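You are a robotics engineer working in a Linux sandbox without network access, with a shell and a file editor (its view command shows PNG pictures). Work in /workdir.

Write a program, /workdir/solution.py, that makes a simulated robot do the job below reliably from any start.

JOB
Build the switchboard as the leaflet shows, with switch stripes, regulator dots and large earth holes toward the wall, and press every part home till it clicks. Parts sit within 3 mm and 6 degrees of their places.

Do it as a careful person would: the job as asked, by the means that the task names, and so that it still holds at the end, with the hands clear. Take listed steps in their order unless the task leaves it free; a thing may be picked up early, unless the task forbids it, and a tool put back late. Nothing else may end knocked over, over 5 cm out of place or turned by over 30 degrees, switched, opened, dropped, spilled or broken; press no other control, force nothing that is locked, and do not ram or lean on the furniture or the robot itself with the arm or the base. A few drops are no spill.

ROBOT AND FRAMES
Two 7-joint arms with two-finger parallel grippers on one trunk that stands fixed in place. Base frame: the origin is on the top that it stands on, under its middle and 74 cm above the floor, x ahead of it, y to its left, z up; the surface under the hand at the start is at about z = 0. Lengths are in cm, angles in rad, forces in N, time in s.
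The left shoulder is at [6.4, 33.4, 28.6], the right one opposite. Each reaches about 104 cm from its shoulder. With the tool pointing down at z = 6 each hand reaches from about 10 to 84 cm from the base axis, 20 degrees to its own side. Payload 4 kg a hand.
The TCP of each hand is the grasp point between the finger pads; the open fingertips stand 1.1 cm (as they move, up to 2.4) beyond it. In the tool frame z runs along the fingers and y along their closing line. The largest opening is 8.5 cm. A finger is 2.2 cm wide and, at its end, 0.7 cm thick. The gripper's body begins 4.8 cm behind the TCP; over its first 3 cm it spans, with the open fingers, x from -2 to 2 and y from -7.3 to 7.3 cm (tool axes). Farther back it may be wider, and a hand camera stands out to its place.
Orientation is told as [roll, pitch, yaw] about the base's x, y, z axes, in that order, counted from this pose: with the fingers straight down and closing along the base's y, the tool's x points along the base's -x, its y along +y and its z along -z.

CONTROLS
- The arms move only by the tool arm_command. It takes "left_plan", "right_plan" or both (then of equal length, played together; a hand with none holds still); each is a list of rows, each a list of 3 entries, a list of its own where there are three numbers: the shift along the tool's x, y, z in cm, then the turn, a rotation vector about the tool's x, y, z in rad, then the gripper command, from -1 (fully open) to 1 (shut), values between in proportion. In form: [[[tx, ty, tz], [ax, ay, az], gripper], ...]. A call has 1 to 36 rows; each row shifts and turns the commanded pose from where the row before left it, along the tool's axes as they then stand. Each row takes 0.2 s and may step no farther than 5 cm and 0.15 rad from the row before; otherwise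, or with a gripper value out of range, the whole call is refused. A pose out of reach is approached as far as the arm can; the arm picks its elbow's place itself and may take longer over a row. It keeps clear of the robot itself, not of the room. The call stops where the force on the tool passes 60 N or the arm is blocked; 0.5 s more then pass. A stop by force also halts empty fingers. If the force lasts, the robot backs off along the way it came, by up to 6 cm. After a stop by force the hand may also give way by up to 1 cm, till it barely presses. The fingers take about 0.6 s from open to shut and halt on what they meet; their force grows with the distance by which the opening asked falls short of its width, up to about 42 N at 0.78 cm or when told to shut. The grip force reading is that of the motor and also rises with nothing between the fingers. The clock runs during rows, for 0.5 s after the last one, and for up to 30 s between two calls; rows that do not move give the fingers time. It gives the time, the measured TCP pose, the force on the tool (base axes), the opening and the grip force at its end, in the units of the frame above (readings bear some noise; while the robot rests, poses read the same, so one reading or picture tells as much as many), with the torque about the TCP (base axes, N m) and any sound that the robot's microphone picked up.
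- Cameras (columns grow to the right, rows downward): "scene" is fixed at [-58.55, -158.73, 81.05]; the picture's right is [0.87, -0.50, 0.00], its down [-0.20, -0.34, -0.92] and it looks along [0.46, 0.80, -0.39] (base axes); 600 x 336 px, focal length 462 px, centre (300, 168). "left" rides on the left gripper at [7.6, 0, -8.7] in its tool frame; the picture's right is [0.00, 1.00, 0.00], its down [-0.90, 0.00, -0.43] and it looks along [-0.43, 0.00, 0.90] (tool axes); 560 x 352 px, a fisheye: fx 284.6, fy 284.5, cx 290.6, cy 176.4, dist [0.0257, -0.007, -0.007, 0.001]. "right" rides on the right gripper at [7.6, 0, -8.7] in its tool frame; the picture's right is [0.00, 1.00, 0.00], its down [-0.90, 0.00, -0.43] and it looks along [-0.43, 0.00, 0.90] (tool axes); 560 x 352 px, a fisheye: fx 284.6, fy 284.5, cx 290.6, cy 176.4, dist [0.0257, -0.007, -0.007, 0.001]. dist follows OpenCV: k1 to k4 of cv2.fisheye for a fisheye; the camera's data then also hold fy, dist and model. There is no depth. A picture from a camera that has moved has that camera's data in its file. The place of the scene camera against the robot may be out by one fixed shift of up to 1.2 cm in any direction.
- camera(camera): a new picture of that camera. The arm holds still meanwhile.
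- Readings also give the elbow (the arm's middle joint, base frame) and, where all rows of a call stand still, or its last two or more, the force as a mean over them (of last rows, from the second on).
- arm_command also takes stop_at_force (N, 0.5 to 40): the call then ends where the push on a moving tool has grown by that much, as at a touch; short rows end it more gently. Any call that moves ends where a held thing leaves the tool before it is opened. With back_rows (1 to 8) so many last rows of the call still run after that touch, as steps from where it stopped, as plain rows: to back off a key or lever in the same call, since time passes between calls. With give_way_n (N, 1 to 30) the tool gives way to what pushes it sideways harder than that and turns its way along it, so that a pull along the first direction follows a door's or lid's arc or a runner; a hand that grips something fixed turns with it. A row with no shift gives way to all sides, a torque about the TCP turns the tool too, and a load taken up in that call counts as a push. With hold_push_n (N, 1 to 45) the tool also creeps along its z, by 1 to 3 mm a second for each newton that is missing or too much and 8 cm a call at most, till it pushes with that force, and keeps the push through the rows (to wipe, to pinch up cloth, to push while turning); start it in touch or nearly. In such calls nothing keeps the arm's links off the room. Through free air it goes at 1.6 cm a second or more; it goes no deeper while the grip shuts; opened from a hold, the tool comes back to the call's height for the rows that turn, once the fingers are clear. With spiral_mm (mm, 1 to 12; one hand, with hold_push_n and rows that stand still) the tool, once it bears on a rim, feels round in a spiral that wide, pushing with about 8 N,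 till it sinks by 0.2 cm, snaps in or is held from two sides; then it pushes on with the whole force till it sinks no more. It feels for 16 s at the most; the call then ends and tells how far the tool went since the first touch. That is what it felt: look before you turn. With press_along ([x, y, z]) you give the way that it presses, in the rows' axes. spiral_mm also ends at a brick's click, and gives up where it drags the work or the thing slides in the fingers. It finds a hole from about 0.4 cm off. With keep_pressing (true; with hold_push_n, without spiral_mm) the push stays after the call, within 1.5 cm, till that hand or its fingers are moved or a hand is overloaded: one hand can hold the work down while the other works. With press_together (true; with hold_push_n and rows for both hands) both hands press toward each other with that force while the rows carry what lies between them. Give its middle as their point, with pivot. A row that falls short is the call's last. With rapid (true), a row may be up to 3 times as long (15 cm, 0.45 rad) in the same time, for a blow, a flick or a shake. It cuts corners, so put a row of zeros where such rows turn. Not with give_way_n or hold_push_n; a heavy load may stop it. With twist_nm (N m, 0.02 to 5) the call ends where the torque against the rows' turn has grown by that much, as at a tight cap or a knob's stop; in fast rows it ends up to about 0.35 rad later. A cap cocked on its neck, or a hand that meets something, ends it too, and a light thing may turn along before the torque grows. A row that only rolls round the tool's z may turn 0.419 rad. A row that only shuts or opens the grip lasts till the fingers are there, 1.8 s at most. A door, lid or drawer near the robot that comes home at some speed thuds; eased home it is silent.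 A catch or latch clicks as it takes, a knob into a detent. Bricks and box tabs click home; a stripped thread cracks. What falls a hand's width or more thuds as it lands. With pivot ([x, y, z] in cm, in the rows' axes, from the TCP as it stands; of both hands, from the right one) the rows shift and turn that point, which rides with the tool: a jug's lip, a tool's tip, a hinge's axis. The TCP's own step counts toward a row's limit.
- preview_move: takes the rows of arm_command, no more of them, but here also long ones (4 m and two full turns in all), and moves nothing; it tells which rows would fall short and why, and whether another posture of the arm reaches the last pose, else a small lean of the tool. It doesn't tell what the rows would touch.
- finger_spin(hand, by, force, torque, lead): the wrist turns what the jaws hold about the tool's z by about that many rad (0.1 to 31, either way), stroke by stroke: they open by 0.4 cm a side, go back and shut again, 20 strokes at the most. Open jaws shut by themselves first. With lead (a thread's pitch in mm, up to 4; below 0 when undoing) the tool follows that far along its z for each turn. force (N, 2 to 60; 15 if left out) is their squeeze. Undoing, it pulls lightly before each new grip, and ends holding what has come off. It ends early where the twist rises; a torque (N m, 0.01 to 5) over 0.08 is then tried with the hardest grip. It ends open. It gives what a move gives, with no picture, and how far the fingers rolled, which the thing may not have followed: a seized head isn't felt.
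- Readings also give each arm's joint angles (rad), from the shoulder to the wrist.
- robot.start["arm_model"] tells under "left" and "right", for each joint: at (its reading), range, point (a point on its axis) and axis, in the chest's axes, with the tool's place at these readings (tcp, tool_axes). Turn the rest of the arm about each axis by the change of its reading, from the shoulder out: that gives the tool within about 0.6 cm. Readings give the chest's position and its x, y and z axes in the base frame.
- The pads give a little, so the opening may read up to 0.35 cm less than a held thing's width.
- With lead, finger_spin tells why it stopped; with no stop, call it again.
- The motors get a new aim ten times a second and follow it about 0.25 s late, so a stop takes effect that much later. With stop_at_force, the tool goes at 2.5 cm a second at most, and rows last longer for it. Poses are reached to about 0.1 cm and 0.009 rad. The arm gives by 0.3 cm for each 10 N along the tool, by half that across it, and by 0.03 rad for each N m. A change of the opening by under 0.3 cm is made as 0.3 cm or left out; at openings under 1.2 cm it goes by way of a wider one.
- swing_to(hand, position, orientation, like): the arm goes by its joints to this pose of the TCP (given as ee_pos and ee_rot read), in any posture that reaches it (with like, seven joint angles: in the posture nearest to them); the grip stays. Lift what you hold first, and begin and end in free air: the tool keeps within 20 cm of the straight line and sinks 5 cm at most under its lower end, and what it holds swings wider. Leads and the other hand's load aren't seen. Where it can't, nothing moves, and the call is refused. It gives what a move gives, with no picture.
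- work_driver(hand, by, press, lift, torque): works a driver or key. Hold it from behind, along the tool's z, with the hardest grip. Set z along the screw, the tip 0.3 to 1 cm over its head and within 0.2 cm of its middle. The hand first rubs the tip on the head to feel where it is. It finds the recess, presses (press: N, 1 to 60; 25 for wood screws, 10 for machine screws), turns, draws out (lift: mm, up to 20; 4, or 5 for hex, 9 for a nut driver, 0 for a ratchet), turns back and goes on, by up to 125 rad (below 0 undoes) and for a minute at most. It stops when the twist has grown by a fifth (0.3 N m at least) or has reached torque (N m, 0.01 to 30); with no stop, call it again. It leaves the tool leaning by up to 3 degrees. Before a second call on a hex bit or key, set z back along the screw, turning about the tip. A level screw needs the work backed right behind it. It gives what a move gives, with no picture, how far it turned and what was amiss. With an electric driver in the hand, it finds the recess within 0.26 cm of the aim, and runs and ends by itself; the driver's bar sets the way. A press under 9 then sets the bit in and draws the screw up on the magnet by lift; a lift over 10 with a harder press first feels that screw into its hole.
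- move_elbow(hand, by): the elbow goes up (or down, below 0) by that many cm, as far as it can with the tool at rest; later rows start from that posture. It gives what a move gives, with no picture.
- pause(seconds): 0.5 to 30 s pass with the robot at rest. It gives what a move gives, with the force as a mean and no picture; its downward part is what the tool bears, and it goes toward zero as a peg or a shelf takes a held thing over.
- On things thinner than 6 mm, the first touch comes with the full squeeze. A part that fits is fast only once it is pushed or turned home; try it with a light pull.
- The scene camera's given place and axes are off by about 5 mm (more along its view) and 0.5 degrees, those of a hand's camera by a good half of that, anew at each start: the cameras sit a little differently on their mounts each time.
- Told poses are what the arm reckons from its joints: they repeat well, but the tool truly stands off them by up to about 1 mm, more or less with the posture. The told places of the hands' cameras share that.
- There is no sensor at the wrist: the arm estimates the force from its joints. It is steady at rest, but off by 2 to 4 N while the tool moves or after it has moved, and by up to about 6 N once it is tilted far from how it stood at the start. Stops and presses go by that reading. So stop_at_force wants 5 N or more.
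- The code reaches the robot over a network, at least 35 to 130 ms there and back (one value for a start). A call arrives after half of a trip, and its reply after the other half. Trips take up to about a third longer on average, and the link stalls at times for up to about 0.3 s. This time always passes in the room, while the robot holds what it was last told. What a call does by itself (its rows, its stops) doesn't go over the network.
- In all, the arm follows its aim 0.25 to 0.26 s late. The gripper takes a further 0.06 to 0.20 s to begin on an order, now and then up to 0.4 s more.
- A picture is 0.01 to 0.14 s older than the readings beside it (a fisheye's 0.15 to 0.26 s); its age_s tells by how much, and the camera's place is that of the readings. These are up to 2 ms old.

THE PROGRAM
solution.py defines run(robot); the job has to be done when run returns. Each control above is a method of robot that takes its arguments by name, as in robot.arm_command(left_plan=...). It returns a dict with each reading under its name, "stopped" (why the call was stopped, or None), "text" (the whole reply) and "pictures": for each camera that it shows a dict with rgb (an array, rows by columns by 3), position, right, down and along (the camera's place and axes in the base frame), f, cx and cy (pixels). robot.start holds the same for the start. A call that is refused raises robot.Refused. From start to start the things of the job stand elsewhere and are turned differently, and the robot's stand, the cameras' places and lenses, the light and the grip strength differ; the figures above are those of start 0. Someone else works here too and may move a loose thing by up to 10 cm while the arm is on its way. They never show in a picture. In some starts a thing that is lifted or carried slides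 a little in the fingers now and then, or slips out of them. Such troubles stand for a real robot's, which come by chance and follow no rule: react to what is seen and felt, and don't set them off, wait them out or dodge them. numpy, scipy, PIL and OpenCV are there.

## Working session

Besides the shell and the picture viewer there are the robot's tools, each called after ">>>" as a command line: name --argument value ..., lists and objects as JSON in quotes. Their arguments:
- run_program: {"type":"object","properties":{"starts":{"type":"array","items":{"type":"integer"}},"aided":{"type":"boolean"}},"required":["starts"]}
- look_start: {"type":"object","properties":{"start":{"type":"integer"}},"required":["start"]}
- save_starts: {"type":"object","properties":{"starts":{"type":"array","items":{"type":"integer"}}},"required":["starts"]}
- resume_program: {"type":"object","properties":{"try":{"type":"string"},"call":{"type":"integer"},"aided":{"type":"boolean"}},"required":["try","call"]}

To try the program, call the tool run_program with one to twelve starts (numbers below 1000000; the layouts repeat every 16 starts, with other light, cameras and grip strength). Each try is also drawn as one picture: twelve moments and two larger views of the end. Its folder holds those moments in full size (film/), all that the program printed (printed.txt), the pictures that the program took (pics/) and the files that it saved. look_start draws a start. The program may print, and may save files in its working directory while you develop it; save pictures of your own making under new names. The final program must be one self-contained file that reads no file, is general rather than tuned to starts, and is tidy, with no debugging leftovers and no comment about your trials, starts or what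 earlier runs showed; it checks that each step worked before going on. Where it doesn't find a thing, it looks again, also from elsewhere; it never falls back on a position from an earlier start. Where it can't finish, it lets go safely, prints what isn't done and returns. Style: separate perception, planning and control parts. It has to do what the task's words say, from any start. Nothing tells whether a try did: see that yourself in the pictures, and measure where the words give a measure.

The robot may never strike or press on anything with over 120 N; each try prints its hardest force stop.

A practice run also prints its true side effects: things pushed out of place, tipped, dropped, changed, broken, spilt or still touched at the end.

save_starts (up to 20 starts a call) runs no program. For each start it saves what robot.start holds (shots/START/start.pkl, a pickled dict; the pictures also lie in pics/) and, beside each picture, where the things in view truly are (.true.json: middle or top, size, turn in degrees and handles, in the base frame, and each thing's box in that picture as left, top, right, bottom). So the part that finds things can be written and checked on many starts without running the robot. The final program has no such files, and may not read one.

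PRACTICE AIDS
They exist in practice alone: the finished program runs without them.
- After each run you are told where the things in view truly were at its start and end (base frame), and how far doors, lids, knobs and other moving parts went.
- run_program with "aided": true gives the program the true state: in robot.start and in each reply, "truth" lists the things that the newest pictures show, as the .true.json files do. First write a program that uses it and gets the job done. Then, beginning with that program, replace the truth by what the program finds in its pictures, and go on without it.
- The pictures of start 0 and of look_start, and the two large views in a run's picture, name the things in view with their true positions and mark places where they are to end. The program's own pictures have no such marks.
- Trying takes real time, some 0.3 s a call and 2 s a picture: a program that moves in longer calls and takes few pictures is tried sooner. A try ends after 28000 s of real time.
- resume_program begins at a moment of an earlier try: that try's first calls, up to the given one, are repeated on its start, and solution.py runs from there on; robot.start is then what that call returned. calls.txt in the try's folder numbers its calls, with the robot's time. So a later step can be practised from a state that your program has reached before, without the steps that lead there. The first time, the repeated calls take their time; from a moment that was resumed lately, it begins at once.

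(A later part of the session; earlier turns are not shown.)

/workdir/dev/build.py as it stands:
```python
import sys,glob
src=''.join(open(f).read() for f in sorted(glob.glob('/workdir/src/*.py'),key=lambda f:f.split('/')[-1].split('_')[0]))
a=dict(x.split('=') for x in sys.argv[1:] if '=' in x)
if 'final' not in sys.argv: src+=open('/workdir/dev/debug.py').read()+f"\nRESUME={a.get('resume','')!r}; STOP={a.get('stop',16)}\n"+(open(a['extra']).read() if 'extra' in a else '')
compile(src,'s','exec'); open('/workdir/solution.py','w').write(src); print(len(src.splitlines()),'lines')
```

```bash
cd /workdir && cat src/f_scene.py
```

```text
# ======================================================================================
# Perception: the scene
# ======================================================================================

def best_placement(evidence, plane, yaws, weights):
    """Slides a pattern over evidence on a level grid; gives its best pose and score.

    weights(u, v) gives the pattern, for each layer of evidence, at these distances from its middle.
    """
    step = plane[1, 0, 0] - plane[0, 0, 0]
    steps = np.arange(-int(17 / step), int(17 / step) + 1) * step
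    x, y = np.meshgrid(steps, steps, indexing="ij")
    results = []
    for yaw in yaws:
        patterns = weights(np.abs(x * np.cos(yaw) + y * np.sin(yaw)), np.abs(y * np.cos(yaw) - x * np.sin(yaw)))
        scores = sum(cv2.filter2D(layer.astype(np.float32), -1, pattern.astype(np.float32), borderType=cv2.BORDER_CONSTANT)
                     for layer, pattern in zip(evidence, patterns))
        results.append((scores.max(), flat_pose(*plane.reshape(-1, 3)[scores.argmax()], yaw)))
    return max(results, key=lambda result: result[0])[::-1]


def level_grid(centre, reach, step):
    steps = np.arange(-reach, reach + step / 2, step)
    return (grid(steps, steps, [0]) + centre).reshape(len(steps), len(steps), 3)


def share(region):
    return region / region.sum()


def against_table(picture):
    """Colour features, the table's typical ones, and how little each pixel looks like the table."""
    features = colour_features(cv2.GaussianBlur(picture.rgb, (0, 0), 0.6))
    green = greenness(features)
    return features, np.median(features[green > np.percentile(green, 80)], 0), ramp(green, 0.13, 0.05)


def find_board(pictures, near=None):
    """The board, up to half a turn, as a grey plate with two darker rows; with the strength of the evidence."""
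    if near is None:
        plane, yaws = level_grid([45, 0, BOARD_TOP], 75, 0.5), np.radians(np.arange(0, 180, 4))
    else:
        plane, yaws = level_grid(near[:3, 3], 18, 0.2), yaw_of(near) + np.radians(np.arange(-7, 8))
    blur = 2.5 / (plane[1, 0, 0] - plane[0, 0, 0])
    plate, shade = np.zeros((2,) + plane.shape[:2])
    for picture in pictures:
        features, table, foreign = against_table(picture)
        off = features - table
        pixels = picture.project(plane)
        seen = picture.shows(pixels)
        grey = seen * sample(foreign * ramp(off[..., 0], 0.55, 0.3) * ramp(off[..., 1] - off[..., 2], 0.4, 0.2), pixels)
        brightness = sample(features[..., 0], pixels)
        mean = cv2.GaussianBlur(brightness * grey, (0, 0), blur) / (cv2.GaussianBlur(grey, (0, 0), blur) + 1e-3)
        plate += (2 * grey - 1) * seen
        shade += np.clip(brightness - mean, -0.4, 0.4) * grey

    def weights(u, v):
        top, rows = (u < 10.9) & (v < 7.7), (u < 9.1) & (np.abs(v - ROW) < 2.05)
        around = (u < 14) & (v < 11) & ((u > 11.4) | (v > 8.2))
        return share(top) - 0.5 * share(around), 3 * (share(top & ~rows) - share(rows))

    return best_placement([plate, shade], plane, yaws, weights)


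def facing_wall(board, pictures):
    """Turns the board's frame so that y points to the side where the leaflet hides the table."""
    def bare(side):
        points = place(board, grid(np.arange(-14, 15, 2), side * np.arange(23, 36, 2), [-BOARD_TOP]))
        return np.max([picture.shows(picture.project(points)) * (1 - sample(against_table(picture)[2], picture.project(points)))
                       for picture in pictures], 0).mean()

    return board if bare(-1) > bare(1) else board @ flat_pose(0, 0, 0, np.pi)


def leaflet_evidence(picture, ground, stands):
    """For each stand (u, v, yaw) of the leaflet, how well its white rim shows there against the table."""
    features, table, foreign = against_table(picture)
    white = foreign * ramp(features[..., 0] - table[0], 0.1, 0.4) * ramp(features[..., 2], -0.35, -0.2)
    white = ((white - 0.5) * picture.usable).astype(np.float32)
    across, up, scores = np.linspace(-20, 20, 9), np.linspace(1, 24, 6), np.zeros(len(stands))
    for inset in (0.35, -0.35, 1.0, -1.0, -2.5):
        half = LEAFLET_WIDTH / 2 - inset
        rim = np.concatenate([grid(across, [inset], [0]), grid([-half, half], up, [0])]) @ turn(X * LEAFLET_LEAN).T
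        rim[:, 2] = np.maximum(rim[:, 2], 0)
        flat = (rim[:, 0] + 1j * rim[:, 1]) * np.exp(1j * stands[:, 2:]) + stands[:, :1] + 1j * stands[:, 1:2]
        points = place(ground, np.stack(np.broadcast_arrays(flat.real, flat.imag, rim[:, 2]), -1))
        scores += sample(white, picture.project(points)).sum(1) * (1.5 if inset > 0 else -1)
    return scores


def find_cover(picture, centre, height):
    """The cover as a bright frame with two windows, refined by its edges; None if it is not in the picture."""
    plane = level_grid([*centre[:2], height + 0.7], 45, 0.5)
    features, table, foreign = against_table(picture)
    pixels = picture.project(plane)
    bright = sample(foreign * ramp(features[..., 0] - table[0], 0.15, 0.45), pixels)

    def weights(u, v):
        outline, windows = (u < 11.4) & (v < 8.2), (u < 9.3) & (np.abs(v - ROW) < 2.35)
        return [share(outline & ~windows) - 0.6 * share(windows) - 0.4 * share((u < 13.4) & (v < 10.2) & ~outline)]

    rough, score = best_placement([(bright - 0.5) * picture.shows(pixels)], plane, np.radians(np.arange(0, 180, 5)), weights)
    return track_cover(picture, shifted(rough, -0.7 * Z)) if score > 0.45 else None


def track_cover(picture, rough):
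    shape, freedom = COVER.shape, [0.7, 0.7, 0.15, 0.008, 0.008, 0.06]
    at = refine(picture.close_up(rough[:3, 3], 16, 7), shape, rough, np.eye(3), freedom, (6, 4, 3, 2))
    view = picture.close_up(at[:3, 3], 16)
    at = refine(view, shape, at, np.eye(3), freedom)
    if agreement(view, shape, at) < 0.6 or picture.shows(picture.project(place(at, shape.corners))).mean() < 0.3:
        return None
    return Sighting(COVER, at, float(np.linalg.norm(picture.eye - at[:3, 3])), {COVER: 0.0}, True)


@dataclass(eq=False)
class Part:
    """A loose part as it is believed to be."""
    kind: Kind
    pose: np.ndarray
    distance: float = np.inf
    doubts: dict = field(default_factory=dict)
    face_seen: bool = False
    age: int = 99         # pictures taken since it was last measured from close by
    floor: float = 0.0
    failed: list = field(default_factory=list)   # tool poses at which taking it went wrong
    identity: object = field(default_factory=object)

    @property
    def centre(self):
        return place(self.pose, self.kind.shape.centre)

    @property
    def box(self):
        return self.kind.shape.box(self.pose)

    def update(self, sighting):
        weight = min(1.0, (20 / sighting.distance) ** 2)
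        self.doubts = {kind: 0.6 * self.doubts.get(kind, 0) + weight * doubt for kind, doubt in sighting.doubts.items()}
        kind = min(self.doubts, key=self.doubts.get)
        self.kind, self.pose = kind, sighting.poses.get(kind, sighting.pose)
        self.distance, self.face_seen = sighting.distance, sighting.face_seen
        self.age = 0 if sighting.distance < 35 else 99


class Scene:
    """All that the pictures have told about the table and what is on it."""
    STEP = 0.5

    def __init__(self, board):
        self.board = board
        self.boards = {side: board for side in SIDES}   # the board as each arm has measured it
        self.parts, self.seated, self.clutter, self.puzzles = [], [], [], []
        self.battens = None
        self.ground = shifted(board, -board[2, 3] * Z)
        self.u, self.v = np.arange(-75, 75, self.STEP), np.arange(-50, 55, self.STEP)
        self.cells = place(self.ground, grid(self.u, self.v, [0])).reshape(len(self.u), len(self.v), 3)
        self.bare, self.bare_from_afar = np.zeros((2,) + self.cells.shape[:2], bool)
        self.covered = np.zeros(self.bare.shape, int)
        self.unsearched = np.zeros(self.bare.shape)
        self.search_again(board[:3, 3], 40)
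        self.stands = grid(np.arange(-18, 18.1, 0.5), np.arange(15, 28.1, 0.5), np.radians(np.arange(-12, 13, 2)))
        self.stand_scores = np.zeros(len(self.stands))
        self.leaflet = self.wall = None

    def spare(self, kind):
        """How many more parts of this kind seem to lie about than are still needed."""
        needed = sum(seat.kind is kind and seat not in self.seated for seat in SEATS)
        return sum(part.kind is kind for part in self.parts) - needed

    # ---- what stands in the way

    def fixtures(self):
        top = -self.board[2, 3]
        return [Box.between(self.board, (-11.4, -8.2, top), (11.4, 8.2, 0)),
                Box.between(self.board, (-14.2, -10.4, top), (14.2, 10.4, top + 1.3)),
                Box.between(self.board, (4.3, 8, top), (6.8, 11, top + 4.2))]

    def seated_boxes(self):
        return [seat.kind.shape.box(seat.pose(self.board)) for seat in self.seated]

    def obstacles(self, without=None):
        boxes = [self.leaflet, self.wall, *self.fixtures(), *self.seated_boxes(), *self.clutter]
        boxes += [part.box for part in self.parts if without is None or part.identity is not without.identity]
        return boxes + ([] if self.battens is None else [self.battens])

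    def note_leaflet(self, picture):
        distance = np.linalg.norm(picture.eye - place(self.ground, (0, 25, 10)))
        self.stand_scores += leaflet_evidence(picture, self.ground, self.stands) * min(1, 45 / distance) ** 2
        u, v, yaw = self.stands[self.stand_scores.argmax()]
        sheet = self.ground @ flat_pose(u, v, 0, yaw) @ pose(axes=turn(X * LEAFLET_LEAN))
        half = LEAFLET_WIDTH / 2 + 0.7
        self.leaflet = Box.between(sheet, (-half, 0, -14), (half, LEAFLET_HEIGHT + 1.5, 0.7))

    def place_wall(self):
        """Puts the wall right behind the farthest bare table that has been seen."""
        wide = ndimage.binary_opening(self.bare | self.bare_from_afar, np.ones((9, 9)))
        wall = max(self.v[wide.any(0)].max(initial=0) - 2, 36)
        self.wall = Box.between(self.ground, (-300, wall, -50), (300, wall + 100, 250))

    def place_clutter(self):
        """Boxes around whatever else was seen to stand on the table."""
        unknown = (self.covered > 0) & ~self.bare & (np.abs(self.u) < 70)[:, None] & (np.abs(self.v) < 38)
        labels, count = ndimage.label(ndimage.binary_opening(unknown, np.ones((4, 4))))
        self.clutter = []
        for index, region in enumerate(ndimage.find_objects(labels), 1):
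            points = self.cells[region][labels[region] == index][:, :2].astype(np.float32)
            (x, y), (width, length), angle = cv2.minAreaRect(points)
            box = Box(flat_pose(x, y, 2.5, np.radians(angle)), np.array([width / 2 + 0.7, length / 2 + 0.7, 2.5]))
            if 9 < max(width, length) < 30 and all(box.distance(part.centre) > 2 for part in self.parts):
                self.clutter.append(box)

    def room(self, without):
        """Points of the table, and the distance from each to anything that is not known to be bare table."""
        bare = ndimage.binary_closing(self.bare, np.ones((3, 3)))
        points = self.cells[::4, ::4].reshape(-1, 3)
        room = ndimage.distance_transform_edt(np.pad(bare, 1))[1:-1:4, 1:-1:4].ravel() * self.STEP
        inland = np.all([self.over_table(points + shift) for shift in grid([-5, 5], [-5, 5], [0])], 0)
        return points, inland * np.min([room, *[box.distance(points + Z) for box in self.obstacles(without)]], 0)

    def over_table(self, points):
        u, v, _ = place(inverse(self.ground), points).T
        return (np.abs(u) < 68) & (np.abs(v) < 37) & (self.leaflet.distance(points * [1, 1, 0] + Z) > 0)

    # ---- looking

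    def search_again(self, centre, spread):
        distance = np.linalg.norm((self.cells - centre)[..., :2], axis=-1)
        on_table = (np.abs(self.u) < 60)[:, None] & (np.abs(self.v) < 36)
        self.unsearched = np.maximum(self.unsearched, on_table / (1 + (distance / spread) ** 2))

    def unsearched_cells(self):
        """Some cells where a part might still lie, and the square cm that each stands for."""
        cells, weights = self.cells[::5, ::5].reshape(-1, 3), self.unsearched[::5, ::5].ravel()
        free = np.min([box.distance(cells + 0.5 * Z) for box in [self.leaflet, *self.fixtures()]], 0) > 1.5
        return cells[free & (weights > 0)], weights[free & (weights > 0)] * (5 * self.STEP) ** 2

    @staticmethod
    def searchable(picture, cells):
        """Whether a part on each cell would show whole and large enough in the picture."""
        offset = picture.eye - cells
        near = (np.linalg.norm(offset, axis=-1) < 53) & (unit(offset)[..., 2] > 0.6)
        pixels = picture.project(cells)
        return near & np.all([picture.shows(pixels + shift) for shift in grid([-13, 13], [-13, 13])], 0)

    def note_from_afar(self, picture):
        green = (against_table(picture)[2] < 0.5).astype(np.uint8)
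        self.bare_from_afar |= sample(green, picture.project(self.cells), cv2.INTER_NEAREST) > 0
        self.place_wall()
        self.note_leaflet(picture)

    def note(self, picture):
        """Brings the table's map and the loose parts up to date with a hand camera's picture."""
        table = table_colours(picture)
        foreign = cv2.GaussianBlur(gains(picture, table).max(-1), (0, 0), 1) > 2
        for part in self.parts:
            part.age += 1
        self.note_cover(picture)
        small = [part for part in self.parts if part.kind is not COVER]
        for part in sorted(small, key=lambda part: np.linalg.norm(part.centre - picture.eye)):
            self.recheck(part, picture, table, foreign)
        unexplained = self.discover(picture, table, foreign)
        self.note_table(picture, foreign)
        for point in unexplained:
            if sum(apart(point, other) < 2 for other in self.puzzles) < 3:
                near = np.linalg.norm((self.cells - point)[..., :2], axis=-1) < 3
                self.unsearched[near] = 1
        self.puzzles += unexplained

    def note_table(self, picture, foreign):
        def on_cells(image):
            return sample(image.astype(np.uint8), pixels, cv2.INTER_NEAREST) > 0

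        pixels, clear = picture.project(self.cells), self.masked(picture, [self.leaflet, *self.fixtures()])
        green = greenness(colour_features(cv2.GaussianBlur(picture.rgb, (0, 0), 1))) > 0.09
        self.bare |= on_cells(green & ~foreign & (clear.usable > 0)) & (unit(picture.eye - self.cells)[..., 2] > 0.35)
        searched = self.searchable(clear, self.cells)
        self.covered += searched & on_cells(foreign & (self.without(picture).usable > 0))
        self.unsearched *= np.where(searched, 0, np.where(self.searchable(picture, self.cells), 0.5, 1))
        self.place_wall()
        self.place_clutter()

    @staticmethod
    def masked(picture, boxes, keep=None):
        """The picture with the robot and these boxes masked, but where the box to keep stands before them."""
        def paint(boxes, balls):
            for box in boxes:
                picture.paint_box(mask, box, 0, 0.4 if box.half.max() > 5 else 0.2)
            for ball in balls:
                picture.paint_ball(mask, ball, 0)

        mask, boxes = np.ones_like(picture.usable), boxes + MAST_BOXES
        paint(boxes, picture.robot)
        if keep is not None:
            picture.paint_box(mask, keep, 1, 0.2)
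            sight = np.linspace(keep.corners(), picture.eye, 40).reshape(-1, 3)
            paint([box for box in boxes if box.distance(sight).min() < 0],
                  [ball for ball in picture.robot if np.linalg.norm(sight - ball[:3], axis=1).min() < ball[3] - 0.5])
        return replace(picture, usable=picture.usable & mask)

    def without(self, picture, keep=None):
        """The picture with all known things masked, but for the part to keep."""
        boxes = [box for box in self.obstacles(keep) if not any(box is other for other in [self.wall, *self.clutter])]
        return self.masked(picture, boxes, keep and keep.box)

    def note_cover(self, picture):
        if any(seat.kind is COVER for seat in self.seated):
            return
        cover = next((part for part in self.parts if part.kind is COVER), None)
        sighting = None
        if cover is not None:
            distance = np.linalg.norm(cover.centre - picture.eye)
            if distance > min(1.2 * cover.distance + 8, 60) or picture.shows(picture.project(place(cover.pose, COVER.shape.corners))).mean() < 0.45:
                return
            sighting = track_cover(picture, cover.pose)
        sighting = sighting or find_cover(picture, picture.eye, BATTEN) or (cover and find_cover(picture, picture.eye, 0))
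        if sighting and cover is None:
            cover = Part(COVER, sighting.pose)
            self.parts.append(cover)
            self.battens = self.battens or Box.between(flat_pose(*sighting.pose[:2, 3], 0, yaw_of(sighting.pose)), (-9.5, -8.8, 0), (9.5, 8.8, BATTEN))
        if sighting:
            cover.update(sighting)
        elif cover is not None and distance < 30:
            self.lose(cover)

    def lose(self, part):
        self.parts.remove(part)
        self.search_again(part.centre, 10)

    def recheck(self, part, picture, table, foreign):
        """Drops a part that is gone from its place, and measures it anew where this picture shows it well."""
        distance = np.linalg.norm(part.centre - picture.eye)
        steep = unit(picture.eye - part.centre)[2] > 0.5
        if distance > 55 or not steep or not picture.shows(picture.project(part.centre)[None])[0]:
            return
        alone = self.without(picture, part)
        if alone.shows(picture.project(part.box.corners() * 0.8 + part.centre * 0.2)).mean() < 0.7:
            return
        if foreign[(picture.labels(part.kind.shape, part.pose) > 0) & (alone.usable > 0)].mean() < 0.2:
            self.lose(part)
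        elif distance < max(0.85 * part.distance, 24):
            sighting = identify(alone, table, [(part.kind, part.pose)], part.floor)
            sighting = sighting or recognise(alone, table, part.centre, part.floor)
            if sighting:
                part.update(sighting)
            else:
                part.distance = np.inf

    def discover(self, picture, table, foreign):
        """Adds the parts that were not known yet; gives the places of things that it cannot make out."""
        unexplained = []
        for _ in range(3):
            free = self.without(picture)
            blobs = cv2.morphologyEx(foreign.astype(np.uint8) & free.usable, cv2.MORPH_OPEN, np.ones((3, 3)))
            _, _, stats, centres = cv2.connectedComponentsWithStats(blobs)
            found = False
            for area, point in zip(stats[1:, cv2.CC_STAT_AREA], picture.on_plane(centres[1:], 1.2)):
                distance = np.linalg.norm(point - picture.eye)
                u, v, _ = place(inverse(self.ground), point)
                if (distance > 55 or picture.eye[2] < 0.55 * distance or not 1.3 < area * (distance / picture.focal[0]) ** 2 < 70
                        or abs(u) > 62 or abs(v) > 39 or any(apart(point, other) < 1.5 for other in unexplained)):
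                    continue
                sighting = recognise(self.without(picture), table, point)
                if sighting:
                    part = Part(sighting.kind, sighting.pose)
                    part.update(sighting)
                    self.parts = [other for other in self.parts if apart(other.centre, part.centre) > 1.8] + [part]
                    found = True
                elif free.shows(picture.project(point + grid([-1.5, 1.5], [-1.5, 1.5], [0]))).all():
                    unexplained.append(point)
            if not found:
                break
        return unexplained
```

```bash
cd /workdir && cat src/g_space.py src/h_plan.py
```

```text
# ======================================================================================
# Planning: room to move
# ======================================================================================

HOVER = 7.0
AMPLE = 4.0
TUCKED = np.array([[0, -0.05, 0, 1.25, 0, 1.9, 0], [0, -0.3, 0, 1.25, 0, 1.9, 0]])


def carried(tools, balls):
    """Balls that ride with the tool, for each tool pose."""
    centres = balls[:, :3] @ np.swapaxes(tools[..., :3, :3], -1, -2) + tools[..., None, :3, 3]
    return np.concatenate([centres, np.broadcast_to(balls[:, 3:], centres.shape[:-1] + (1,))], -1)


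def lowest(balls):
    return (balls[..., 2] - balls[..., 3]).min(-1)


def cheapest_path(costs, true_cost):
    """The steps from node 0 to node 1, or None. The hopeful costs are corrected as steps come into question."""
    checked = set()
    while len(checked) < 800:
        total, before = dijkstra(costs, indices=0, return_predecessors=True)
        if not np.isfinite(total[1]):
            break
        steps = [(before[1], 1)]
        while steps[0][0] != 0:
            steps.insert(0, (before[steps[0][0]], steps[0][0]))
        if checked.issuperset(steps):
            return steps
        for a, b in set(steps) - checked:
            costs[a, b] = costs[b, a] = true_cost(a, b)
            checked |= {(a, b), (b, a)}
    return None


@dataclass
class Station:
    """A tool pose that an arm can come down to, with the posture from which it does so."""
    side: str
    tool: np.ndarray
    hover: np.ndarray
    joints: np.ndarray
    cost: float
    index: int


class Space:
    """The room that one arm has among boxes and balls."""

    def __init__(self, side, kinematics, boxes, *balls):
        self.side, self.kinematics, self.balls = side, kinematics, np.concatenate([MAST_BALLS, *balls])
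        self.boxes = [(box, box.corners().min(0), box.corners().max(0)) for box in MAST_BOXES + boxes]

    def gap(self, balls, own_column=False):
        """For each set of balls its distance from the things in the room, up to AMPLE."""
        centres, radii = balls[..., :3].reshape(-1, 3), balls[..., 3].reshape(-1)
        gaps = np.full(len(radii), AMPLE)
        bottoms, reach = centres[:, 2] - radii, AMPLE + radii.max(initial=0)
        low, high = centres.min(0, initial=np.inf) - reach, centres.max(0, initial=-np.inf) + reach
        for box, box_low, box_high in self.boxes:
            if (box_low < high).all() and (box_high > low).all():
                near = np.flatnonzero(bottoms < box_high[2] + AMPLE)
                gaps[near] = np.minimum(gaps[near], box.distance(centres[near]) - radii[near])
        others = np.concatenate([self.balls, self.kinematics.column]) if own_column else self.balls
        others = others[((others[:, :3] + others[:, 3:] > low) & (others[:, :3] - others[:, 3:] < high)).all(1)]
        if len(others):
            gaps = np.minimum(gaps, (cdist(centres, others[:, :3]) - others[:, 3]).min(1) - radii - 0.7)
        return gaps.reshape(balls.shape[:-1]).min(-1)

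    def arm_gap(self, joints, hand):
        """The gap around the links, and between the upper arm and the hand."""
        elbow, wrist, tool = self.kinematics.forward(joints)
        balls = carried(tool, hand)
        own = line_distance(balls[..., :3], self.kinematics.shoulder, elbow[..., None, :]) - balls[..., 3]
        return np.minimum(self.gap(self.kinematics.links(elbow, wrist)), own.min(-1) - LINK_RADIUS) - 1

    def clearance(self, joints, hand):
        balls = carried(self.kinematics.forward(joints)[2], hand)
        return np.minimum.reduce([self.gap(balls, True), lowest(balls), self.arm_gap(joints, hand)])

    def stations(self, tools, hand, start, extra=0.0, away=HOVER * Z):
        """The tool poses that can be reached in a straight line from this far away, cheapest first."""
        hovers = shifted(tools, away)
        (joints, cost), (above, cost_above) = self.kinematics.postures(tools), self.kinematics.postures(hovers)
        cost = np.where(np.abs(above - joints).max(-1) < 0.7, np.maximum(cost, cost_above), np.inf)
        wrists = tools[:, :3, 3] - self.kinematics.hand_length * tools[:, :3, 2]
        across = ramp(wrists[:, 0], 20, 0) * ramp(wrists[:, 1] * np.sign(self.kinematics.shoulder[1]), 20, 5)
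        cost = 3 * cost + swing_time(start, above) + (extra + 25 * across)[:, None]
        rows = np.flatnonzero(np.isfinite(cost).any(1) & (lowest(carried(tools, hand)) > 0.15))
        way = np.stack([tools[rows] + share * (hovers - tools)[rows] for share in (0, 0.25, 0.55, 1)])
        gaps = self.gap(carried(way, hand), True).min(0)
        rows, gaps = rows[gaps > 0.15], gaps[gaps > 0.15]
        choices = np.argsort(cost[rows], 1)[:, :4]
        pairs = rows[:, None], choices
        arm_gaps = self.arm_gap(np.stack([joints[pairs], above[pairs]]), hand).min(0)
        cost = cost[pairs] + np.where(arm_gaps > 0.15, 12 * ramp(arm_gaps, 2.5, 0), np.inf)
        cost += (30 * ramp(gaps, 1.0, 0) + 6 * ramp(gaps, 3, 0))[:, None]
        found = [Station(self.side, tools[row], hovers[row], above[row, choice[costs.argmin()]], costs.min(), row)
                 for row, choice, costs in zip(rows, choices, cost) if np.isfinite(costs.min())]
        return sorted(found, key=lambda station: station.cost)

    def nearest_postures(self, tools, like):
        joints, cost = self.kinematics.postures(tools)
        distance = np.abs(joints - like[:, None]).sum(-1) + 0.2 * cost
        return joints[np.arange(len(tools)), distance.argmin(1)][np.isfinite(distance.min(1))]

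    def detours(self, start, goal):
        """Postures that may lead round what lies between two others."""
        share = np.linspace(0, 1, 5)[:, None]
        between = start + share * (goal - start)
        tools = self.kinematics.forward(between)[2]
        tools[:, :3, 3] = tools[0, :3, 3] + share * (tools[-1, :3, 3] - tools[0, :3, 3])
        inward = unit((self.kinematics.shoulder - tools[:, :3, 3]) * [1, 1, 0])
        shifts = [up * Z + back * inward for up, back in ((0, 0), (6, 0), (14, 0), (26, 0), (6, 12), (8, -12), (24, 14))]
        moved = [self.nearest_postures(shifted(tools, shift), between) for shift in shifts + [5 * Z + 14 * X]]
        tucked = [np.where([0, 1, 1, 1, 1, 1, 0], tuck * self.kinematics.signs, between) for tuck in TUCKED]
        swung = [end + np.outer([-0.6, -0.3, 0.3, 0.6], np.eye(7)[0]) for end in (start, goal)]
        postures = np.concatenate([*moved, *tucked, *swung])
        postures = np.concatenate([postures, postures + np.random.normal(0, 0.25, postures.shape)])
        return np.clip(postures, self.kinematics.limits[0] + 0.1, self.kinematics.limits[1] - 0.1)

    def swing_cost(self, first, second, hand, surcharge, margin):
        """The cost of going straight by the joints; infinite where the arm would come too near to something."""
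        count = int(np.abs(second - first) @ [70, 70, 40, 50, 25, 30, 10] / 3) + 3
        joints = np.linspace(first, second, count)
        points = self.kinematics.forward(joints)[2][:, :3, 3]
        way = np.r_[0, np.cumsum(np.linalg.norm(np.diff(points, axis=0), axis=1))]
        clearance = self.clearance(joints, hand)
        wanted = np.minimum(clearance[0] + 0.08 * way, clearance[-1] + 0.08 * (way[-1] - way)) - 0.3
        if (clearance < np.minimum(wanted, margin)).any():
            return np.inf
        return swing_time(first, second) + float(surcharge(points)[1:] @ np.diff(way))

    def route(self, start, goal, hand, surcharge):
        """Postures to swing through; surcharge(points) tells how unwelcome each place of the tool is."""
        if self.swing_cost(start, goal, hand, surcharge, 2.5) < swing_time(start, goal) + 2:
            return self.short_swings(start, goal)
        for margin in (2.5, 2.0, 1.2, 0.8, 0.8):
            nodes = self.detours(start, goal)
            nodes = np.concatenate([[start, goal], nodes[self.clearance(nodes, hand) > margin]])
            path = cheapest_path(swing_time(nodes[:, None], nodes[None]),
                                 lambda a, b: self.swing_cost(nodes[a], nodes[b], hand, surcharge, margin))
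            if path:
                return [joints for a, b in path for joints in self.short_swings(nodes[a], nodes[b])]
        raise Trouble("there is no clear way for the arm")

    def short_swings(self, first, second):
        """Divides a swing until the tool keeps near the straight line in each piece."""
        points = self.kinematics.forward(np.linspace(first, second, 21))[2][:, :3, 3]
        straying = line_distance(points, points[0], points[-1] + 1e-6).max()
        if straying < 14 and points[:, 2].min() > min(points[0, 2], points[-1, 2]) - 3:
            return [second]
        middle = (first + second) / 2
        return self.short_swings(first, middle) + self.short_swings(middle, second)


# ======================================================================================
# Planning: grasps, moves and views
# ======================================================================================

BITE = 0.75
SIGHT_LINE = unit(np.array([-0.3, 0, 0.95]))
SEAT_CLEARANCE = 3.0
SEATING_TILTS = np.radians([0, 10, -10, 20, -20])
TURNING_TILTS = np.radians([0, 10, -10, 20, -20, 28, -28, 35, -35, -42, 45, 52, 58])
CHANGE_OF_ARM = 14.0
# Searches in their order: put-downs on the way, cramped grasps, and the cost at which an earlier find will do.
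SEARCHES = [(0, False, 25), (0, True, 50), (1, False, 65), (1, True, 100), (2, False, 115), (2, True, 160)]


@dataclass
class Grasp:
    hold: np.ndarray    # the part's pose in the tool's frame
    width: float
    opening: float
    for_seating: bool
    cost: float = 0.0

    def hand(self):
        return hand_balls(self.opening, self.width)


@dataclass
class Goal:
    """Where a held part goes next: to its seat, or else to the table."""
    station: Station
    target: np.ndarray
    seating: bool
    cost: float


@dataclass
class Move:
    part: Part
    grasp: Grasp
    pick: Station
    goal: Goal

    @property
    def cost(self):
        return self.pick.cost + self.goal.cost


def grasps_of(part, for_seating, cramped):
    """Ways to take a part as it lies, each as (grasp, tool pose, way back from it).

    For cramped places the fingers may also open less, stay higher or lean to one side.
    """
    kind, result = part.kind, []
    shallow = for_seating or kind is COVER
    if for_seating and part.pose[2, 2] < 0.97:
        return result
    manners = [(1.3, 0, 0, 0)] + [(0.7, 0, 0, 18)] * cramped
    if cramped and not shallow and part.box.corners()[:, 2].max() > part.floor + 2:
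        manners += [(1.3, 1.25, 0, 25), (0.7, 1.25, 0, 40), (1.0, 0.8, 0.2, 50), (1.0, 0.8, -0.2, 50)]
    frames = [part.pose @ alike for alike in kind.alike()] if for_seating or kind.symmetry == 0 else [part.pose]
    for at, axis in itertools.product(frames, [1] if shallow else [1, 2] if kind.symmetry == 0 else [1, 0, 2]):
        if abs(at[2, axis]) > 0.2:
            continue
        width = kind.grip_width(axis)
        point = place(at, kind.shape.centre if axis == 2 else kind.grip_point)
        yaws = np.arctan2(at[1, axis], at[0, axis]) + np.array([0.5, -0.5]) * np.pi
        for yaw, tilt, manner in itertools.product(yaws, SEATING_TILTS if shallow else TURNING_TILTS, manners):
            spare, height, lean, cost = manner
            corner = 1.1 * abs(np.sin(tilt))
            depth = (BITE - corner) / np.cos(tilt) if shallow else 1.1
            lift = max(0, part.floor + height + 0.25 - (point[2] - depth * np.cos(tilt) - corner))
            back = pose((depth - fingertip(width)) * Z)
            hold = inverse(pose(point + lift * Z, tool_axes(yaw, tilt)) @ back) @ at
            tool = pose(point + lift * Z, turn(lean * flat_pose(0, 0, 0, yaw)[:3, 0]) @ tool_axes(yaw, tilt)) @ back
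            cost += 330 * abs(tilt) if shallow else 6 * abs(tilt) + 15 * (axis == 2)
            cost += 40 * sum(gap < 1.5 and angle < 0.2 for gap, angle in (pose_gap(tool, bad) for bad in part.failed))
            grasp = Grasp(hold, width, width + spare, for_seating, cost)
            result.append((grasp, tool, HOVER * Z))
            if cramped and abs(tilt) > 0.3:
                result.append((replace(grasp, cost=cost + 10), tool, -HOVER * tool[:3, 2]))
    return result


def load_balls(kind, hold):
    """Points all over a held part, in the tool's frame."""
    low, high = kind.shape.low, kind.shape.high
    points = grid(*[np.linspace(a, b, 2 + int((b - a) / 4)) for a, b in zip(low, high)])
    return np.column_stack([place(hold, points), np.zeros(len(points))])


class Planner:
    """Chooses what the arms do; it moves nothing."""

    def __init__(self, scene, arms):
        self.scene, self.arms = scene, arms
        self.active = None
        self.parked = {side: self.parking(side) for side in SIDES}

    def space(self, side, without=None, as_now=False):
        """The room for one arm, with the other arm parked, or as it stands now."""
        other = next(arm for arm in self.arms.values() if arm.side != side)
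        joints = other.joints if as_now else self.parked[other.side]
        return Space(side, self.arms[side].kinematics, self.scene.obstacles(without),
                     other.kinematics.balls(joints, other.opening))

    def parking(self, side):
        """A posture high over the arm's own base, turned away from the other arm."""
        kinematics = self.arms[side].kinematics
        postures = np.array([tuck + heading * np.eye(7)[0] for tuck in TUCKED for heading in np.linspace(-2, 2, 21)])
        postures *= kinematics.signs
        space = Space(side, kinematics, self.scene.obstacles())
        clearance = space.clearance(postures, hand_balls(WIDEST, 0) + [0, 0, 0, 5])
        elbow, wrist, _ = kinematics.forward(postures)
        outward = np.sign(kinematics.shoulder[1]) * (elbow + 0.7 * wrist)[:, 1]
        return postures[np.argmax(10 * clearance + outward - 4 * np.abs(postures[:, 0]))]

    def route(self, side, goal, hand, loaded=False):
        def surcharge(points):
            return loaded * (0.5 * ~self.scene.over_table(points) + 0.006 * np.maximum(points[:, 2] - 16, 0))

        return self.space(side, as_now=True).route(self.arms[side].joints, goal, hand, surcharge)

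    # ---- moving parts

    def next_move(self, parts, seat):
        """The first move of a good way to bring one of these parts to the seat, or None."""
        starts = {side: arm.joints for side, arm in self.arms.items()}
        best = None
        for (stops, cramped, good_enough), part in itertools.product(SEARCHES, parts):
            if best and best.cost < good_enough:
                break
            move = self.best_move(part, seat, stops, starts, self.active, cramped)
            best = move if move and (not best or move.cost < best.cost) else best
        return best

    def picks(self, part, for_seating, cramped, starts, active):
        """Each (grasp, station) from which an arm can take the part, cheapest first."""
        grasps, found = grasps_of(part, for_seating, cramped), []
        for side, opening in itertools.product(starts, {entry[0].opening for entry in grasps}):
            group, tools, aways = zip(*[entry for entry in grasps if entry[0].opening == opening])
            space, aways = self.space(side, part), np.array(aways)
            lifted = carried(np.array([[pose(share * away) for share in (0.3, 0.6)] for away in aways]),
                             load_balls(part.kind, part.pose))
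            dragging = (aways[:, 2] < HOVER - 0.01) & (space.gap(lifted).min(1) < 0.3)
            extra = np.where(dragging, np.inf, [grasp.cost + CHANGE_OF_ARM * (side != active) for grasp in group])
            stations = space.stations(np.array(tools), group[0].hand(), starts[side], extra, aways)
            found += [(group[station.index], station) for station in stations]
        return sorted(found, key=lambda entry: entry[1].cost)

    def best_move(self, part, seat, stops, starts, active, cramped=False):
        """The best first move if the part is put down this many times on its way."""
        moves = []
        for grasp, pick in self.picks(part, stops == 0, cramped, starts, active):
            if len(moves) >= 4 - stops - (stops > 1) or any(pick.cost > move.cost for move in moves):
                break
            goal = self.best_goal(part, grasp, seat, stops, {**starts, pick.side: pick.joints}, pick.side)
            moves += [Move(part, grasp, pick, goal)] if goal else []
        return min(moves, key=lambda move: move.cost, default=None)

    def best_goal(self, part, grasp, seat, stops, starts, side):
        if stops == 0:
            return self.goal_at(side, part, grasp, seat.pose(self.scene.boards[side]), True, starts[side])
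        goals = []
        for goal in self.table_goals(side, part, grasp, starts[side], upright=stops == 1)[:24 // stops ** 2]:
            there = replace(part, pose=goal.target, floor=0.0, failed=[])
            after = self.best_move(there, seat, stops - 1, {**starts, side: goal.station.joints}, side)
            goals += [replace(goal, cost=goal.cost + after.cost)] if after else []
            if len(goals) >= 7 - 3 * stops:
                break
        return min(goals, key=lambda goal: goal.cost, default=None)

    def goal_at(self, side, part, grasp, target, seating, start):
        """The goal that brings the held part to this pose, or None."""
        lift = SEAT_CLEARANCE if seating else 0
        tool = shifted(target @ inverse(grasp.hold), lift * Z)
        space = self.space(side, part)
        stations = space.stations(tool[None], grasp.hand(), start, away=(HOVER - lift) * Z)
        if stations and (seating or space.gap(load_balls(part.kind, target)) > 0.8):
            return Goal(stations[0], target, seating, stations[0].cost)
        return None

    def any_goal(self, side, part, grasp):
        """Some place for a held part that cannot go where it was meant to."""
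        start = self.arms[side].joints
        goals = self.table_goals(side, part, grasp, start, True) or self.table_goals(side, part, grasp, start, False)
        goal = goals[0] if goals else self.goal_at(side, part, grasp, part.pose, False, start)
        if goal is None:
            raise Trouble(f"there is no room to set the {part.kind.name} down")
        return goal

    def table_goals(self, side, part, grasp, start, upright):
        """Places on the table where the held part can be stood, cheapest first."""
        kind, goals = part.kind, []
        for rest in kind.rests[:1] if upright or kind is COVER else kind.rests[:-1]:
            tool = rest @ inverse(grasp.hold)
            if abs(tool[2, 1]) > 0.15 or not -0.76 < np.arctan2(tool[2, 0], -tool[2, 2]) < 1.07:
                continue
            spots, costs = self.free_spots(part, self.arms[side].kinematics.shoulder)
            yaws = np.linspace(0, 2 * np.pi, 12, endpoint=False)
            targets = np.array([flat_pose(*spot, yaw) @ rest for spot in spots for yaw in yaws]).reshape(-1, 4, 4)
            extra = np.repeat(costs, len(yaws)) + (200 if kind is COVER else 20)
            stations = self.space(side, part).stations(targets @ inverse(grasp.hold), grasp.hand(), start, extra)
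            goals += [Goal(station, targets[station.index], False, station.cost) for station in stations]
        goals.sort(key=lambda goal: goal.cost)
        rank = [sum(apart(goal.target[:3, 3], other.target[:3, 3]) < 3 for other in goals[:index])
                for index, goal in enumerate(goals[:150])]
        return [goal for goal, count in zip(goals, rank) if count < 2]

    def free_spots(self, part, shoulder):
        """Some well spread points of bare table, and what each costs."""
        points, room = self.scene.room(part)
        room = room - np.linalg.norm(part.kind.shape.high[:2])
        reach = np.linalg.norm((points - shoulder)[:, :2], axis=1)
        cost = 10 * ramp(room, 6, 1.5) + 0.08 * np.linalg.norm((points - part.centre)[:, :2], axis=1)
        cost += 0.1 * np.linalg.norm((points - self.scene.board[:3, 3])[:, :2], axis=1) + 10 * ramp(abs(reach - 48), 14, 30)
        cost[(room < 1.5) | (reach > 88) | (reach < 16)] = np.inf
        spots, costs = [], []
        while len(spots) < 18 and np.isfinite(cost.min(initial=np.inf)):
            spots.append(points[cost.argmin()])
            costs.append(cost.min())
            cost[np.linalg.norm(points - spots[-1], axis=1) < 7] = np.inf
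        return spots, costs

    def press_station(self, seat):
        """The station from which the fingertips press the part home, and their pose once it is home."""
        kind, offers = seat.kind, []
        beside = sum(np.sign(other.column - seat.column) for other in self.scene.seated if other.row == seat.row
                     and abs(other.column - seat.column) < 1.6) * (kind.family == "narrow")
        quarters = [0, 2] if kind.family == "narrow" else range(4)
        yaws, tilts = grid(np.array(quarters) * np.pi / 2, SEATING_TILTS).T
        for side, arm in self.arms.items():
            at = seat.pose(self.scene.boards[side])
            point = place(at, (-0.15 * beside, 0, kind.press_height))
            tools = np.array([pose(point, tool_axes(yaw_of(at) + yaw, tilt))
                              @ pose((1.1 * np.sign(tilt), 0, -fingertip(kind.press_opening)))
                              for yaw, tilt in zip(yaws, tilts)])
            extra = 150 * np.abs(tilts) + 3 * CHANGE_OF_ARM * (side != self.active)
            stations = self.space(side).stations(shifted(tools, SEAT_CLEARANCE * Z), hand_balls(WIDEST, 0), arm.joints,
                                                 extra, (HOVER - SEAT_CLEARANCE) * Z)
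            offers += [(station, tools[station.index]) for station in stations]
        if not offers:
            raise Trouble(f"no hand can press the {kind.name}")
        return min(offers, key=lambda offer: offer[0].cost)

    # ---- looking

    def view_stations(self, side, eyes, yaws, tilts):
        """Tool poses that put the camera at each of these points with each yaw and tilt, as far as possible."""
        arm = self.arms[side]
        tools = np.array([pose(eye, tool_axes(yaw, tilt)) @ pose(-arm.camera[:3, 3])
                          for eye, yaw, tilt in zip(eyes, yaws, tilts)])
        hand = hand_balls(WIDEST, WIDEST) + [0, 0, 0, 2]
        return self.space(side).stations(tools, hand, arm.joints, CHANGE_OF_ARM * (side != self.active), 0 * Z)

    def views_of(self, side, point, yaws, distances=(24, 32)):
        """Stations from which the camera looks at the point, just past the fingers."""
        yaws, tilts, distances = grid(yaws, np.radians([0, 20, -15, 45]), distances).T
        eyes = [point - distance * tool_axes(yaw, tilt) @ SIGHT_LINE for yaw, tilt, distance in zip(yaws, tilts, distances)]
        stations = [replace(station, cost=station.cost + 8 * abs(tilts[station.index]) + 0.5 * distances[station.index])
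                    for station in self.view_stations(side, eyes, yaws, tilts)]
        return sorted(stations, key=lambda station: station.cost)

    def best_survey(self, sides):
        """The station that shows most of the unsearched table for its cost, and how many square cm it shows."""
        cells, weights = self.scene.unsearched_cells()
        places = grid(np.arange(-50, 51, 12.5), np.arange(-36, 37, 12), [36, 46], np.arange(8) * np.pi / 4, [0.1, 0.5])
        offers = [(0.0, 0.0, None)]
        for side in sides:
            arm = self.arms[side]
            stations = self.view_stations(side, place(self.scene.ground, places[:, :3]), places[:, 3], places[:, 4])
            for station in stations[:400]:
                area = weights @ self.scene.searchable(replace(arm.blank, frame=station.tool @ arm.camera), cells)
                offers.append((area / (station.cost + 15), area, station))
        return max(offers, key=lambda offer: offer[0])[:0:-1]
```

```bash
cd /workdir && python dev/build.py stop=3
```

```text
2221 lines
```

>>> run_program --starts '[0]' --aided true

```text
start 0: the program ran to its end; ended at 218 s after 104 calls; force stops 0; side effects: board switch4 is still touched; picture: runs/010_start0/film.png
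truly, at the start (base frame, cm): white switch module middle [24.9, 14.3, 1.1], turned -51.0 degrees; white switch module middle [0.3, -8.8, 1.1], turned -97.0 degrees; white switch module middle [17.9, 4.2, 1.1], turned 98.0 degrees; grey blank module middle [10.5, 11.1, 1.1], turned -9.0 degrees; white switch module middle [34.6, 18.6, 1.1], turned -150.0 degrees; white switch module middle [12.1, -8.9, 1.1], turned 168.0 degrees; regulator module middle [22.3, -61.7, 2.0], turned -71.0 degrees; outlet module middle [16.6, -42.6, 1.5], turned 133.0 degrees; red switch module middle [36.7, 29.9, 1.1], turned 78.0 degrees; indicator module middle [49.3, 23.9, 1.1], turned -10.0 degrees; grey blank module middle [12.8, -19.8, 1.1], turned 64.0 degrees; red switch module middle [11.1, 24.9, 1.1], turned 143.0 degrees; outlet module middle [14.8, -57.0, 1.5], turned 33.0 degrees; regulator grip middle [32.1, 3.6, 0.8], turned 74.0 degrees; orange lens middle [15.7, 32.3, 0.7], turned 74.0 degrees; switchboard cover middle [37.0, -49.5, 2.0], turned -89.0 degrees
truly, at the end (base frame, cm): white switch module middle [24.9, 14.3, 1.1], turned -51.0 degrees; white switch module middle [0.3, -8.8, 1.1], turned -97.0 degrees; white switch module middle [17.9, 4.2, 1.1], turned 98.0 degrees; grey blank module middle [10.5, 11.1, 1.1], turned -9.0 degrees; white switch module middle [37.8, 14.6, 8.1], turned -90.0 degrees; white switch module middle [12.1, -8.9, 1.1], turned 168.0 degrees; regulator module middle [22.3, -61.7, 2.0], turned -71.0 degrees; outlet module middle [16.6, -42.6, 1.5], turned 133.0 degrees; red switch module middle [36.7, 29.9, 1.1], turned 78.0 degrees; indicator module middle [49.3, 23.9, 1.1], turned -10.0 degrees; grey blank module middle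 [12.8, -19.8, 1.1], turned 64.0 degrees; red switch module middle [11.1, 24.9, 1.1], turned 143.0 degrees; outlet module middle [14.8, -57.0, 1.5], turned 33.0 degrees; orange lens middle [15.7, 32.3, 0.7], turned 74.0 degrees; switchboard cover middle [37.0, -49.5, 2.0], turned -89.0 degrees; switchboard leaflet middle [59.8, -7.3, 13.3], turned -92.0 degrees
': ''}
  57.9 #28   view l [25.  0. 36.] 16
  57.9 #28 survey 16 parts; spare {} clutter []
  73.7 #34   ~ camera {'taken': ''}
  80.2 #37   ~ camera {'taken': ''}
  86.8 #40   ~ camera {'taken': ''}
 102.3 #43   ~ camera {'taken': ''}
 102.3 #43 calibrate 4 [ 29.95 -14.97   5.53] -90.51 [0.3  0.27 0.11] 0.98
 102.3 #43 survey 16 parts; spare {} clutter []
 111.5 #46   ~ camera {'taken': ''}
 111.5 #46   view r [38. -0. 36.] 16
 120.6 #50   ~ camera {'taken': ''}
 120.6 #50   view r [-37.   0.  36.] 16
 126.0 #53   ~ camera {'taken': ''}
 126.0 #53   view r [-38.   0.  36.] 16
 132.1 #56   ~ camera {'taken': ''}
 132.1 #56   view r [-13. -24.  36.] 16
 138.8 #59   ~ camera {'taken': ''}
 138.8 #59   view r [25. 12. 36.] 16
 142.1 #62   ~ camera {'taken': ''}
 142.1 #62   view r [25. 12. 36.] 16
 153.1 #67   ~ camera {'taken': ''}
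 153.1 #67   view r [-50.   0.  36.] 16
 157.6 #70   ~ camera {'taken': ''}
 157.6 #70   view r [-37.  12.  36.] 16
 157.6 #70 survey 16 parts; spare {} clutter []
 157.6 #70 === seat 0 white switch
 173.7 #77   ~ camera {'taken': ''}
 175.5 #78 take l white switch at [34.78 18.65  1.25] up 0.07 tilt -28 w 4.5/5.8 cost 43 doubt 7.3 -> [37.8 14.4] 58 | true white switc d=[-0.18 -0.05 -0.15] yaw -150.0 tilt 86
 191.8 #84   ~ camera {'taken': ''}
 191.8 #84   hold fit 0.72 d [ 0.2   0.08 -0.45] rot [-0.1  1.5  0.2] | true white switc d=[-0.1   0.34 -0.58] yaw -90.0 tilt 0
 196.8 #86   feel 6 STOP left [-0.02 -0.03  0.71] push 4.3
 198.0 #87   feel 9 STOP left [ 0.   -0.05  0.69] push 2.4
Trying again, since the white switch met something on its way down.
 201.7 #92   ~ camera {'taken': ''}
 201.7 #92   hold fit 0.65 d [ 0.02 -0.04 -0.01] rot [ 0.  -0.1  0.1] | true white switc d=[-0.04  0.33 -0.56] yaw -90.0 tilt 1
 206.6 #94   feel 6 STOP left [ 0.04 -0.12  0.7 ] push 3.1
 207.8 #95   feel 9 STOP left [ 0.04 -0.16  0.7 ] push 2.7
Stopped, since the white switch met something on its way down.
 211.5 #100   ~ camera {'taken': ''}
 211.5 #100   hold fit 0.66 d [ 0.05  0.02 -0.05] rot [0.1 0.1 0.2] | true white switc d=[-0.05  0.37 -0.7 ] yaw -90.0 tilt 1
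 216.3 #102   feel 6 STOP left [ 0.1  -0.16  0.81] push 3.9
 217.4 #103   feel 9 STOP left [ 0.11 -0.19  0.81] push 4.2
Stopped, since the white switch met something on its way down.
Not fitted: white switch, white switch, white switch, blank, white switch, white switch, regulator, outlet, red switch, indicator, blank, red switch, outlet, lens, regulator grip, cover
 218.4 #104 cpu 25
```

```bash
cd /workdir && head -30 runs/010_start0/printed.txt | cut -c1-220; ls runs/010_start0 | head -60; head -20 runs/010_start0/calls.txt | cut -c1-200; cat dev/lib.py
```

```text
  12.3 #4   ~ camera {'taken': ''}
  19.6 #8   ~ camera {'taken': ''}
  26.9 #12   ~ camera {'taken': ''}
  34.1 #16   ~ camera {'taken': ''}
  34.1 #16 calibrate 4 [ 30.07 -14.94   5.52] -89.94 [0.06 0.09 0.12] 0.99
  41.0 #20   ~ camera {'taken': ''}
  41.0 #20   view l [-25.   0.  36.] 14
  46.9 #24   ~ camera {'taken': ''}
  46.9 #24   view l [ 0. -0. 36.] 14
  57.9 #28   ~ camera {'taken': ''}
  57.9 #28   view l [25.  0. 36.] 16
  57.9 #28 survey 16 parts; spare {} clutter []
  73.7 #34   ~ camera {'taken': ''}
  80.2 #37   ~ camera {'taken': ''}
  86.8 #40   ~ camera {'taken': ''}
 102.3 #43   ~ camera {'taken': ''}
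 102.3 #43 calibrate 4 [ 29.95 -14.97   5.53] -90.51 [0.3  0.27 0.11] 0.98
 102.3 #43 survey 16 parts; spare {} clutter []
 111.5 #46   ~ camera {'taken': ''}
 111.5 #46   view r [38. -0. 36.] 16
 120.6 #50   ~ camera {'taken': ''}
 120.6 #50   view r [-37.   0.  36.] 16
 126.0 #53   ~ camera {'taken': ''}
 126.0 #53   view r [-38.   0.  36.] 16
 132.1 #56   ~ camera {'taken': ''}
 132.1 #56   view r [-13. -24.  36.] 16
 138.8 #59   ~ camera {'taken': ''}
 138.8 #59   view r [25. 12. 36.] 16
 142.1 #62   ~ camera {'taken': ''}
 142.1 #62   view r [25. 12. 36.] 16
calls.txt
film
film.png
p0004.pkl
p0008.pkl
p0012.pkl
p0016.pkl
p0020.pkl
p0024.pkl
p0028.pkl
p0034.pkl
p0037.pkl
p0040.pkl
p0043.pkl
p0046.pkl
p0050.pkl
p0053.pkl
p0056.pkl
p0059.pkl
p0062.pkl
p0067.pkl
p0070.pkl
p0077.pkl
p0084.pkl
p0092.pkl
p0100.pkl
pics
printed.txt
s0070.pkl
solution.py
1 9.0 s swing_to
2 11.3 s swing_to
3 12.3 s pause
4 12.4 s camera
5 13.2 s swing_to
6 18.6 s swing_to
7 19.6 s pause
8 19.7 s camera
9 20.5 s swing_to
10 25.8 s swing_to
11 26.9 s pause
12 27.0 s camera
13 27.8 s swing_to
14 33.1 s swing_to
15 34.1 s pause
16 34.3 s camera
17 38.1 s swing_to
18 39.9 s swing_to
19 41.0 s pause
20 41.1 s camera
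import os,pickle,json,glob,time,sys
os.chdir('/workdir')
for _f in sorted(glob.glob('src/*.py'),key=lambda f:f.split('_')[0]): exec(compile(open(_f).read(),_f,'exec'))
np.set_printoptions(precision=2,suppress=True,linewidth=170)
NAMES={'white switch module':WHITE_SWITCH,'red switch module':RED_SWITCH,'grey blank module':BLANK,'indicator module':INDICATOR,'outlet module':OUTLET,'regulator module':REGULATOR,'orange lens':LENS,'regulator grip':KNOB}
def truth_of(s):
    T={}
    for c in ['scene','left','right']:
        for th in json.load(open(f'shots/{s}/pics/000_{c}.true.json'))['things']: T[(th['name'],tuple(th['centre']))]=th
    return list(T.values())
def true_pose(t,side=2):
    k=NAMES[t['name']]; r=k.rests[0] if t['tilt']<20 else k.shape.resting(X if side==1 else -X)
    return k,flat_pose(t['centre'][0],t['centre'][1],0,np.radians(t['yaw']))@r
def tool_of(d,c): return pose(d[c+'_ee_pos'],Rotation.from_euler('xyz',d[c+'_ee_rot']).as_matrix()@POINTING_DOWN)
def shot(run,name):
    rep=pickle.load(open(glob.glob(f'runs/{run:03d}_*')[0]+f'/{name}.pkl','rb')); return Picture.from_reply(list(rep['pictures'].values())[0]),rep
def overlay(view,shape,at,size=300,text=''):
    f=size/view.rgb.shape[0]; big=Picture(None,np.ones((size,size),np.uint8),view.frame,view.focal*f,(view.centre+.5)*f-.5)
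    im=cv2.resize(np.clip(view.rgb,0,255).astype(np.uint8)[...,::-1],(size,size),interpolation=cv2.INTER_CUBIC); im=(255*(im/255.)**.75).astype(np.uint8)
    im[cv2.resize(view.usable,(size,size),interpolation=cv2.INTER_NEAREST)==0,0]=160
    if shape is not None:
        l=big.labels(shape,at); e=(l!=np.roll(l,1,0))|(l!=np.roll(l,1,1)); im[e]=im[e]*.4+np.array([0,153,153])
    cv2.putText(im,text,(3,13),0,.42,(0,255,255)); return im
def sheet(ims,cols=6,out='v/a.png'):
    ims=list(ims)
    while len(ims)%cols: ims.append(ims[0]*0)
    cv2.imwrite(out,np.vstack([np.hstack(ims[i:i+cols]) for i in range(0,len(ims),cols)]))
def tipz(o): return 2.4-5.69+np.sqrt(32.66-(o/2-.5)**2)
_d=pickle.load(open('shots/0/start.pkl','rb')); CAM0=inverse(tool_of(_d,'left'))@Picture.from_reply(_d['pictures']['left']).frame
def own(p,o=8.5):
    p.hide(finger_boxes(p.frame@inverse(CAM0),o),.2); return p
```

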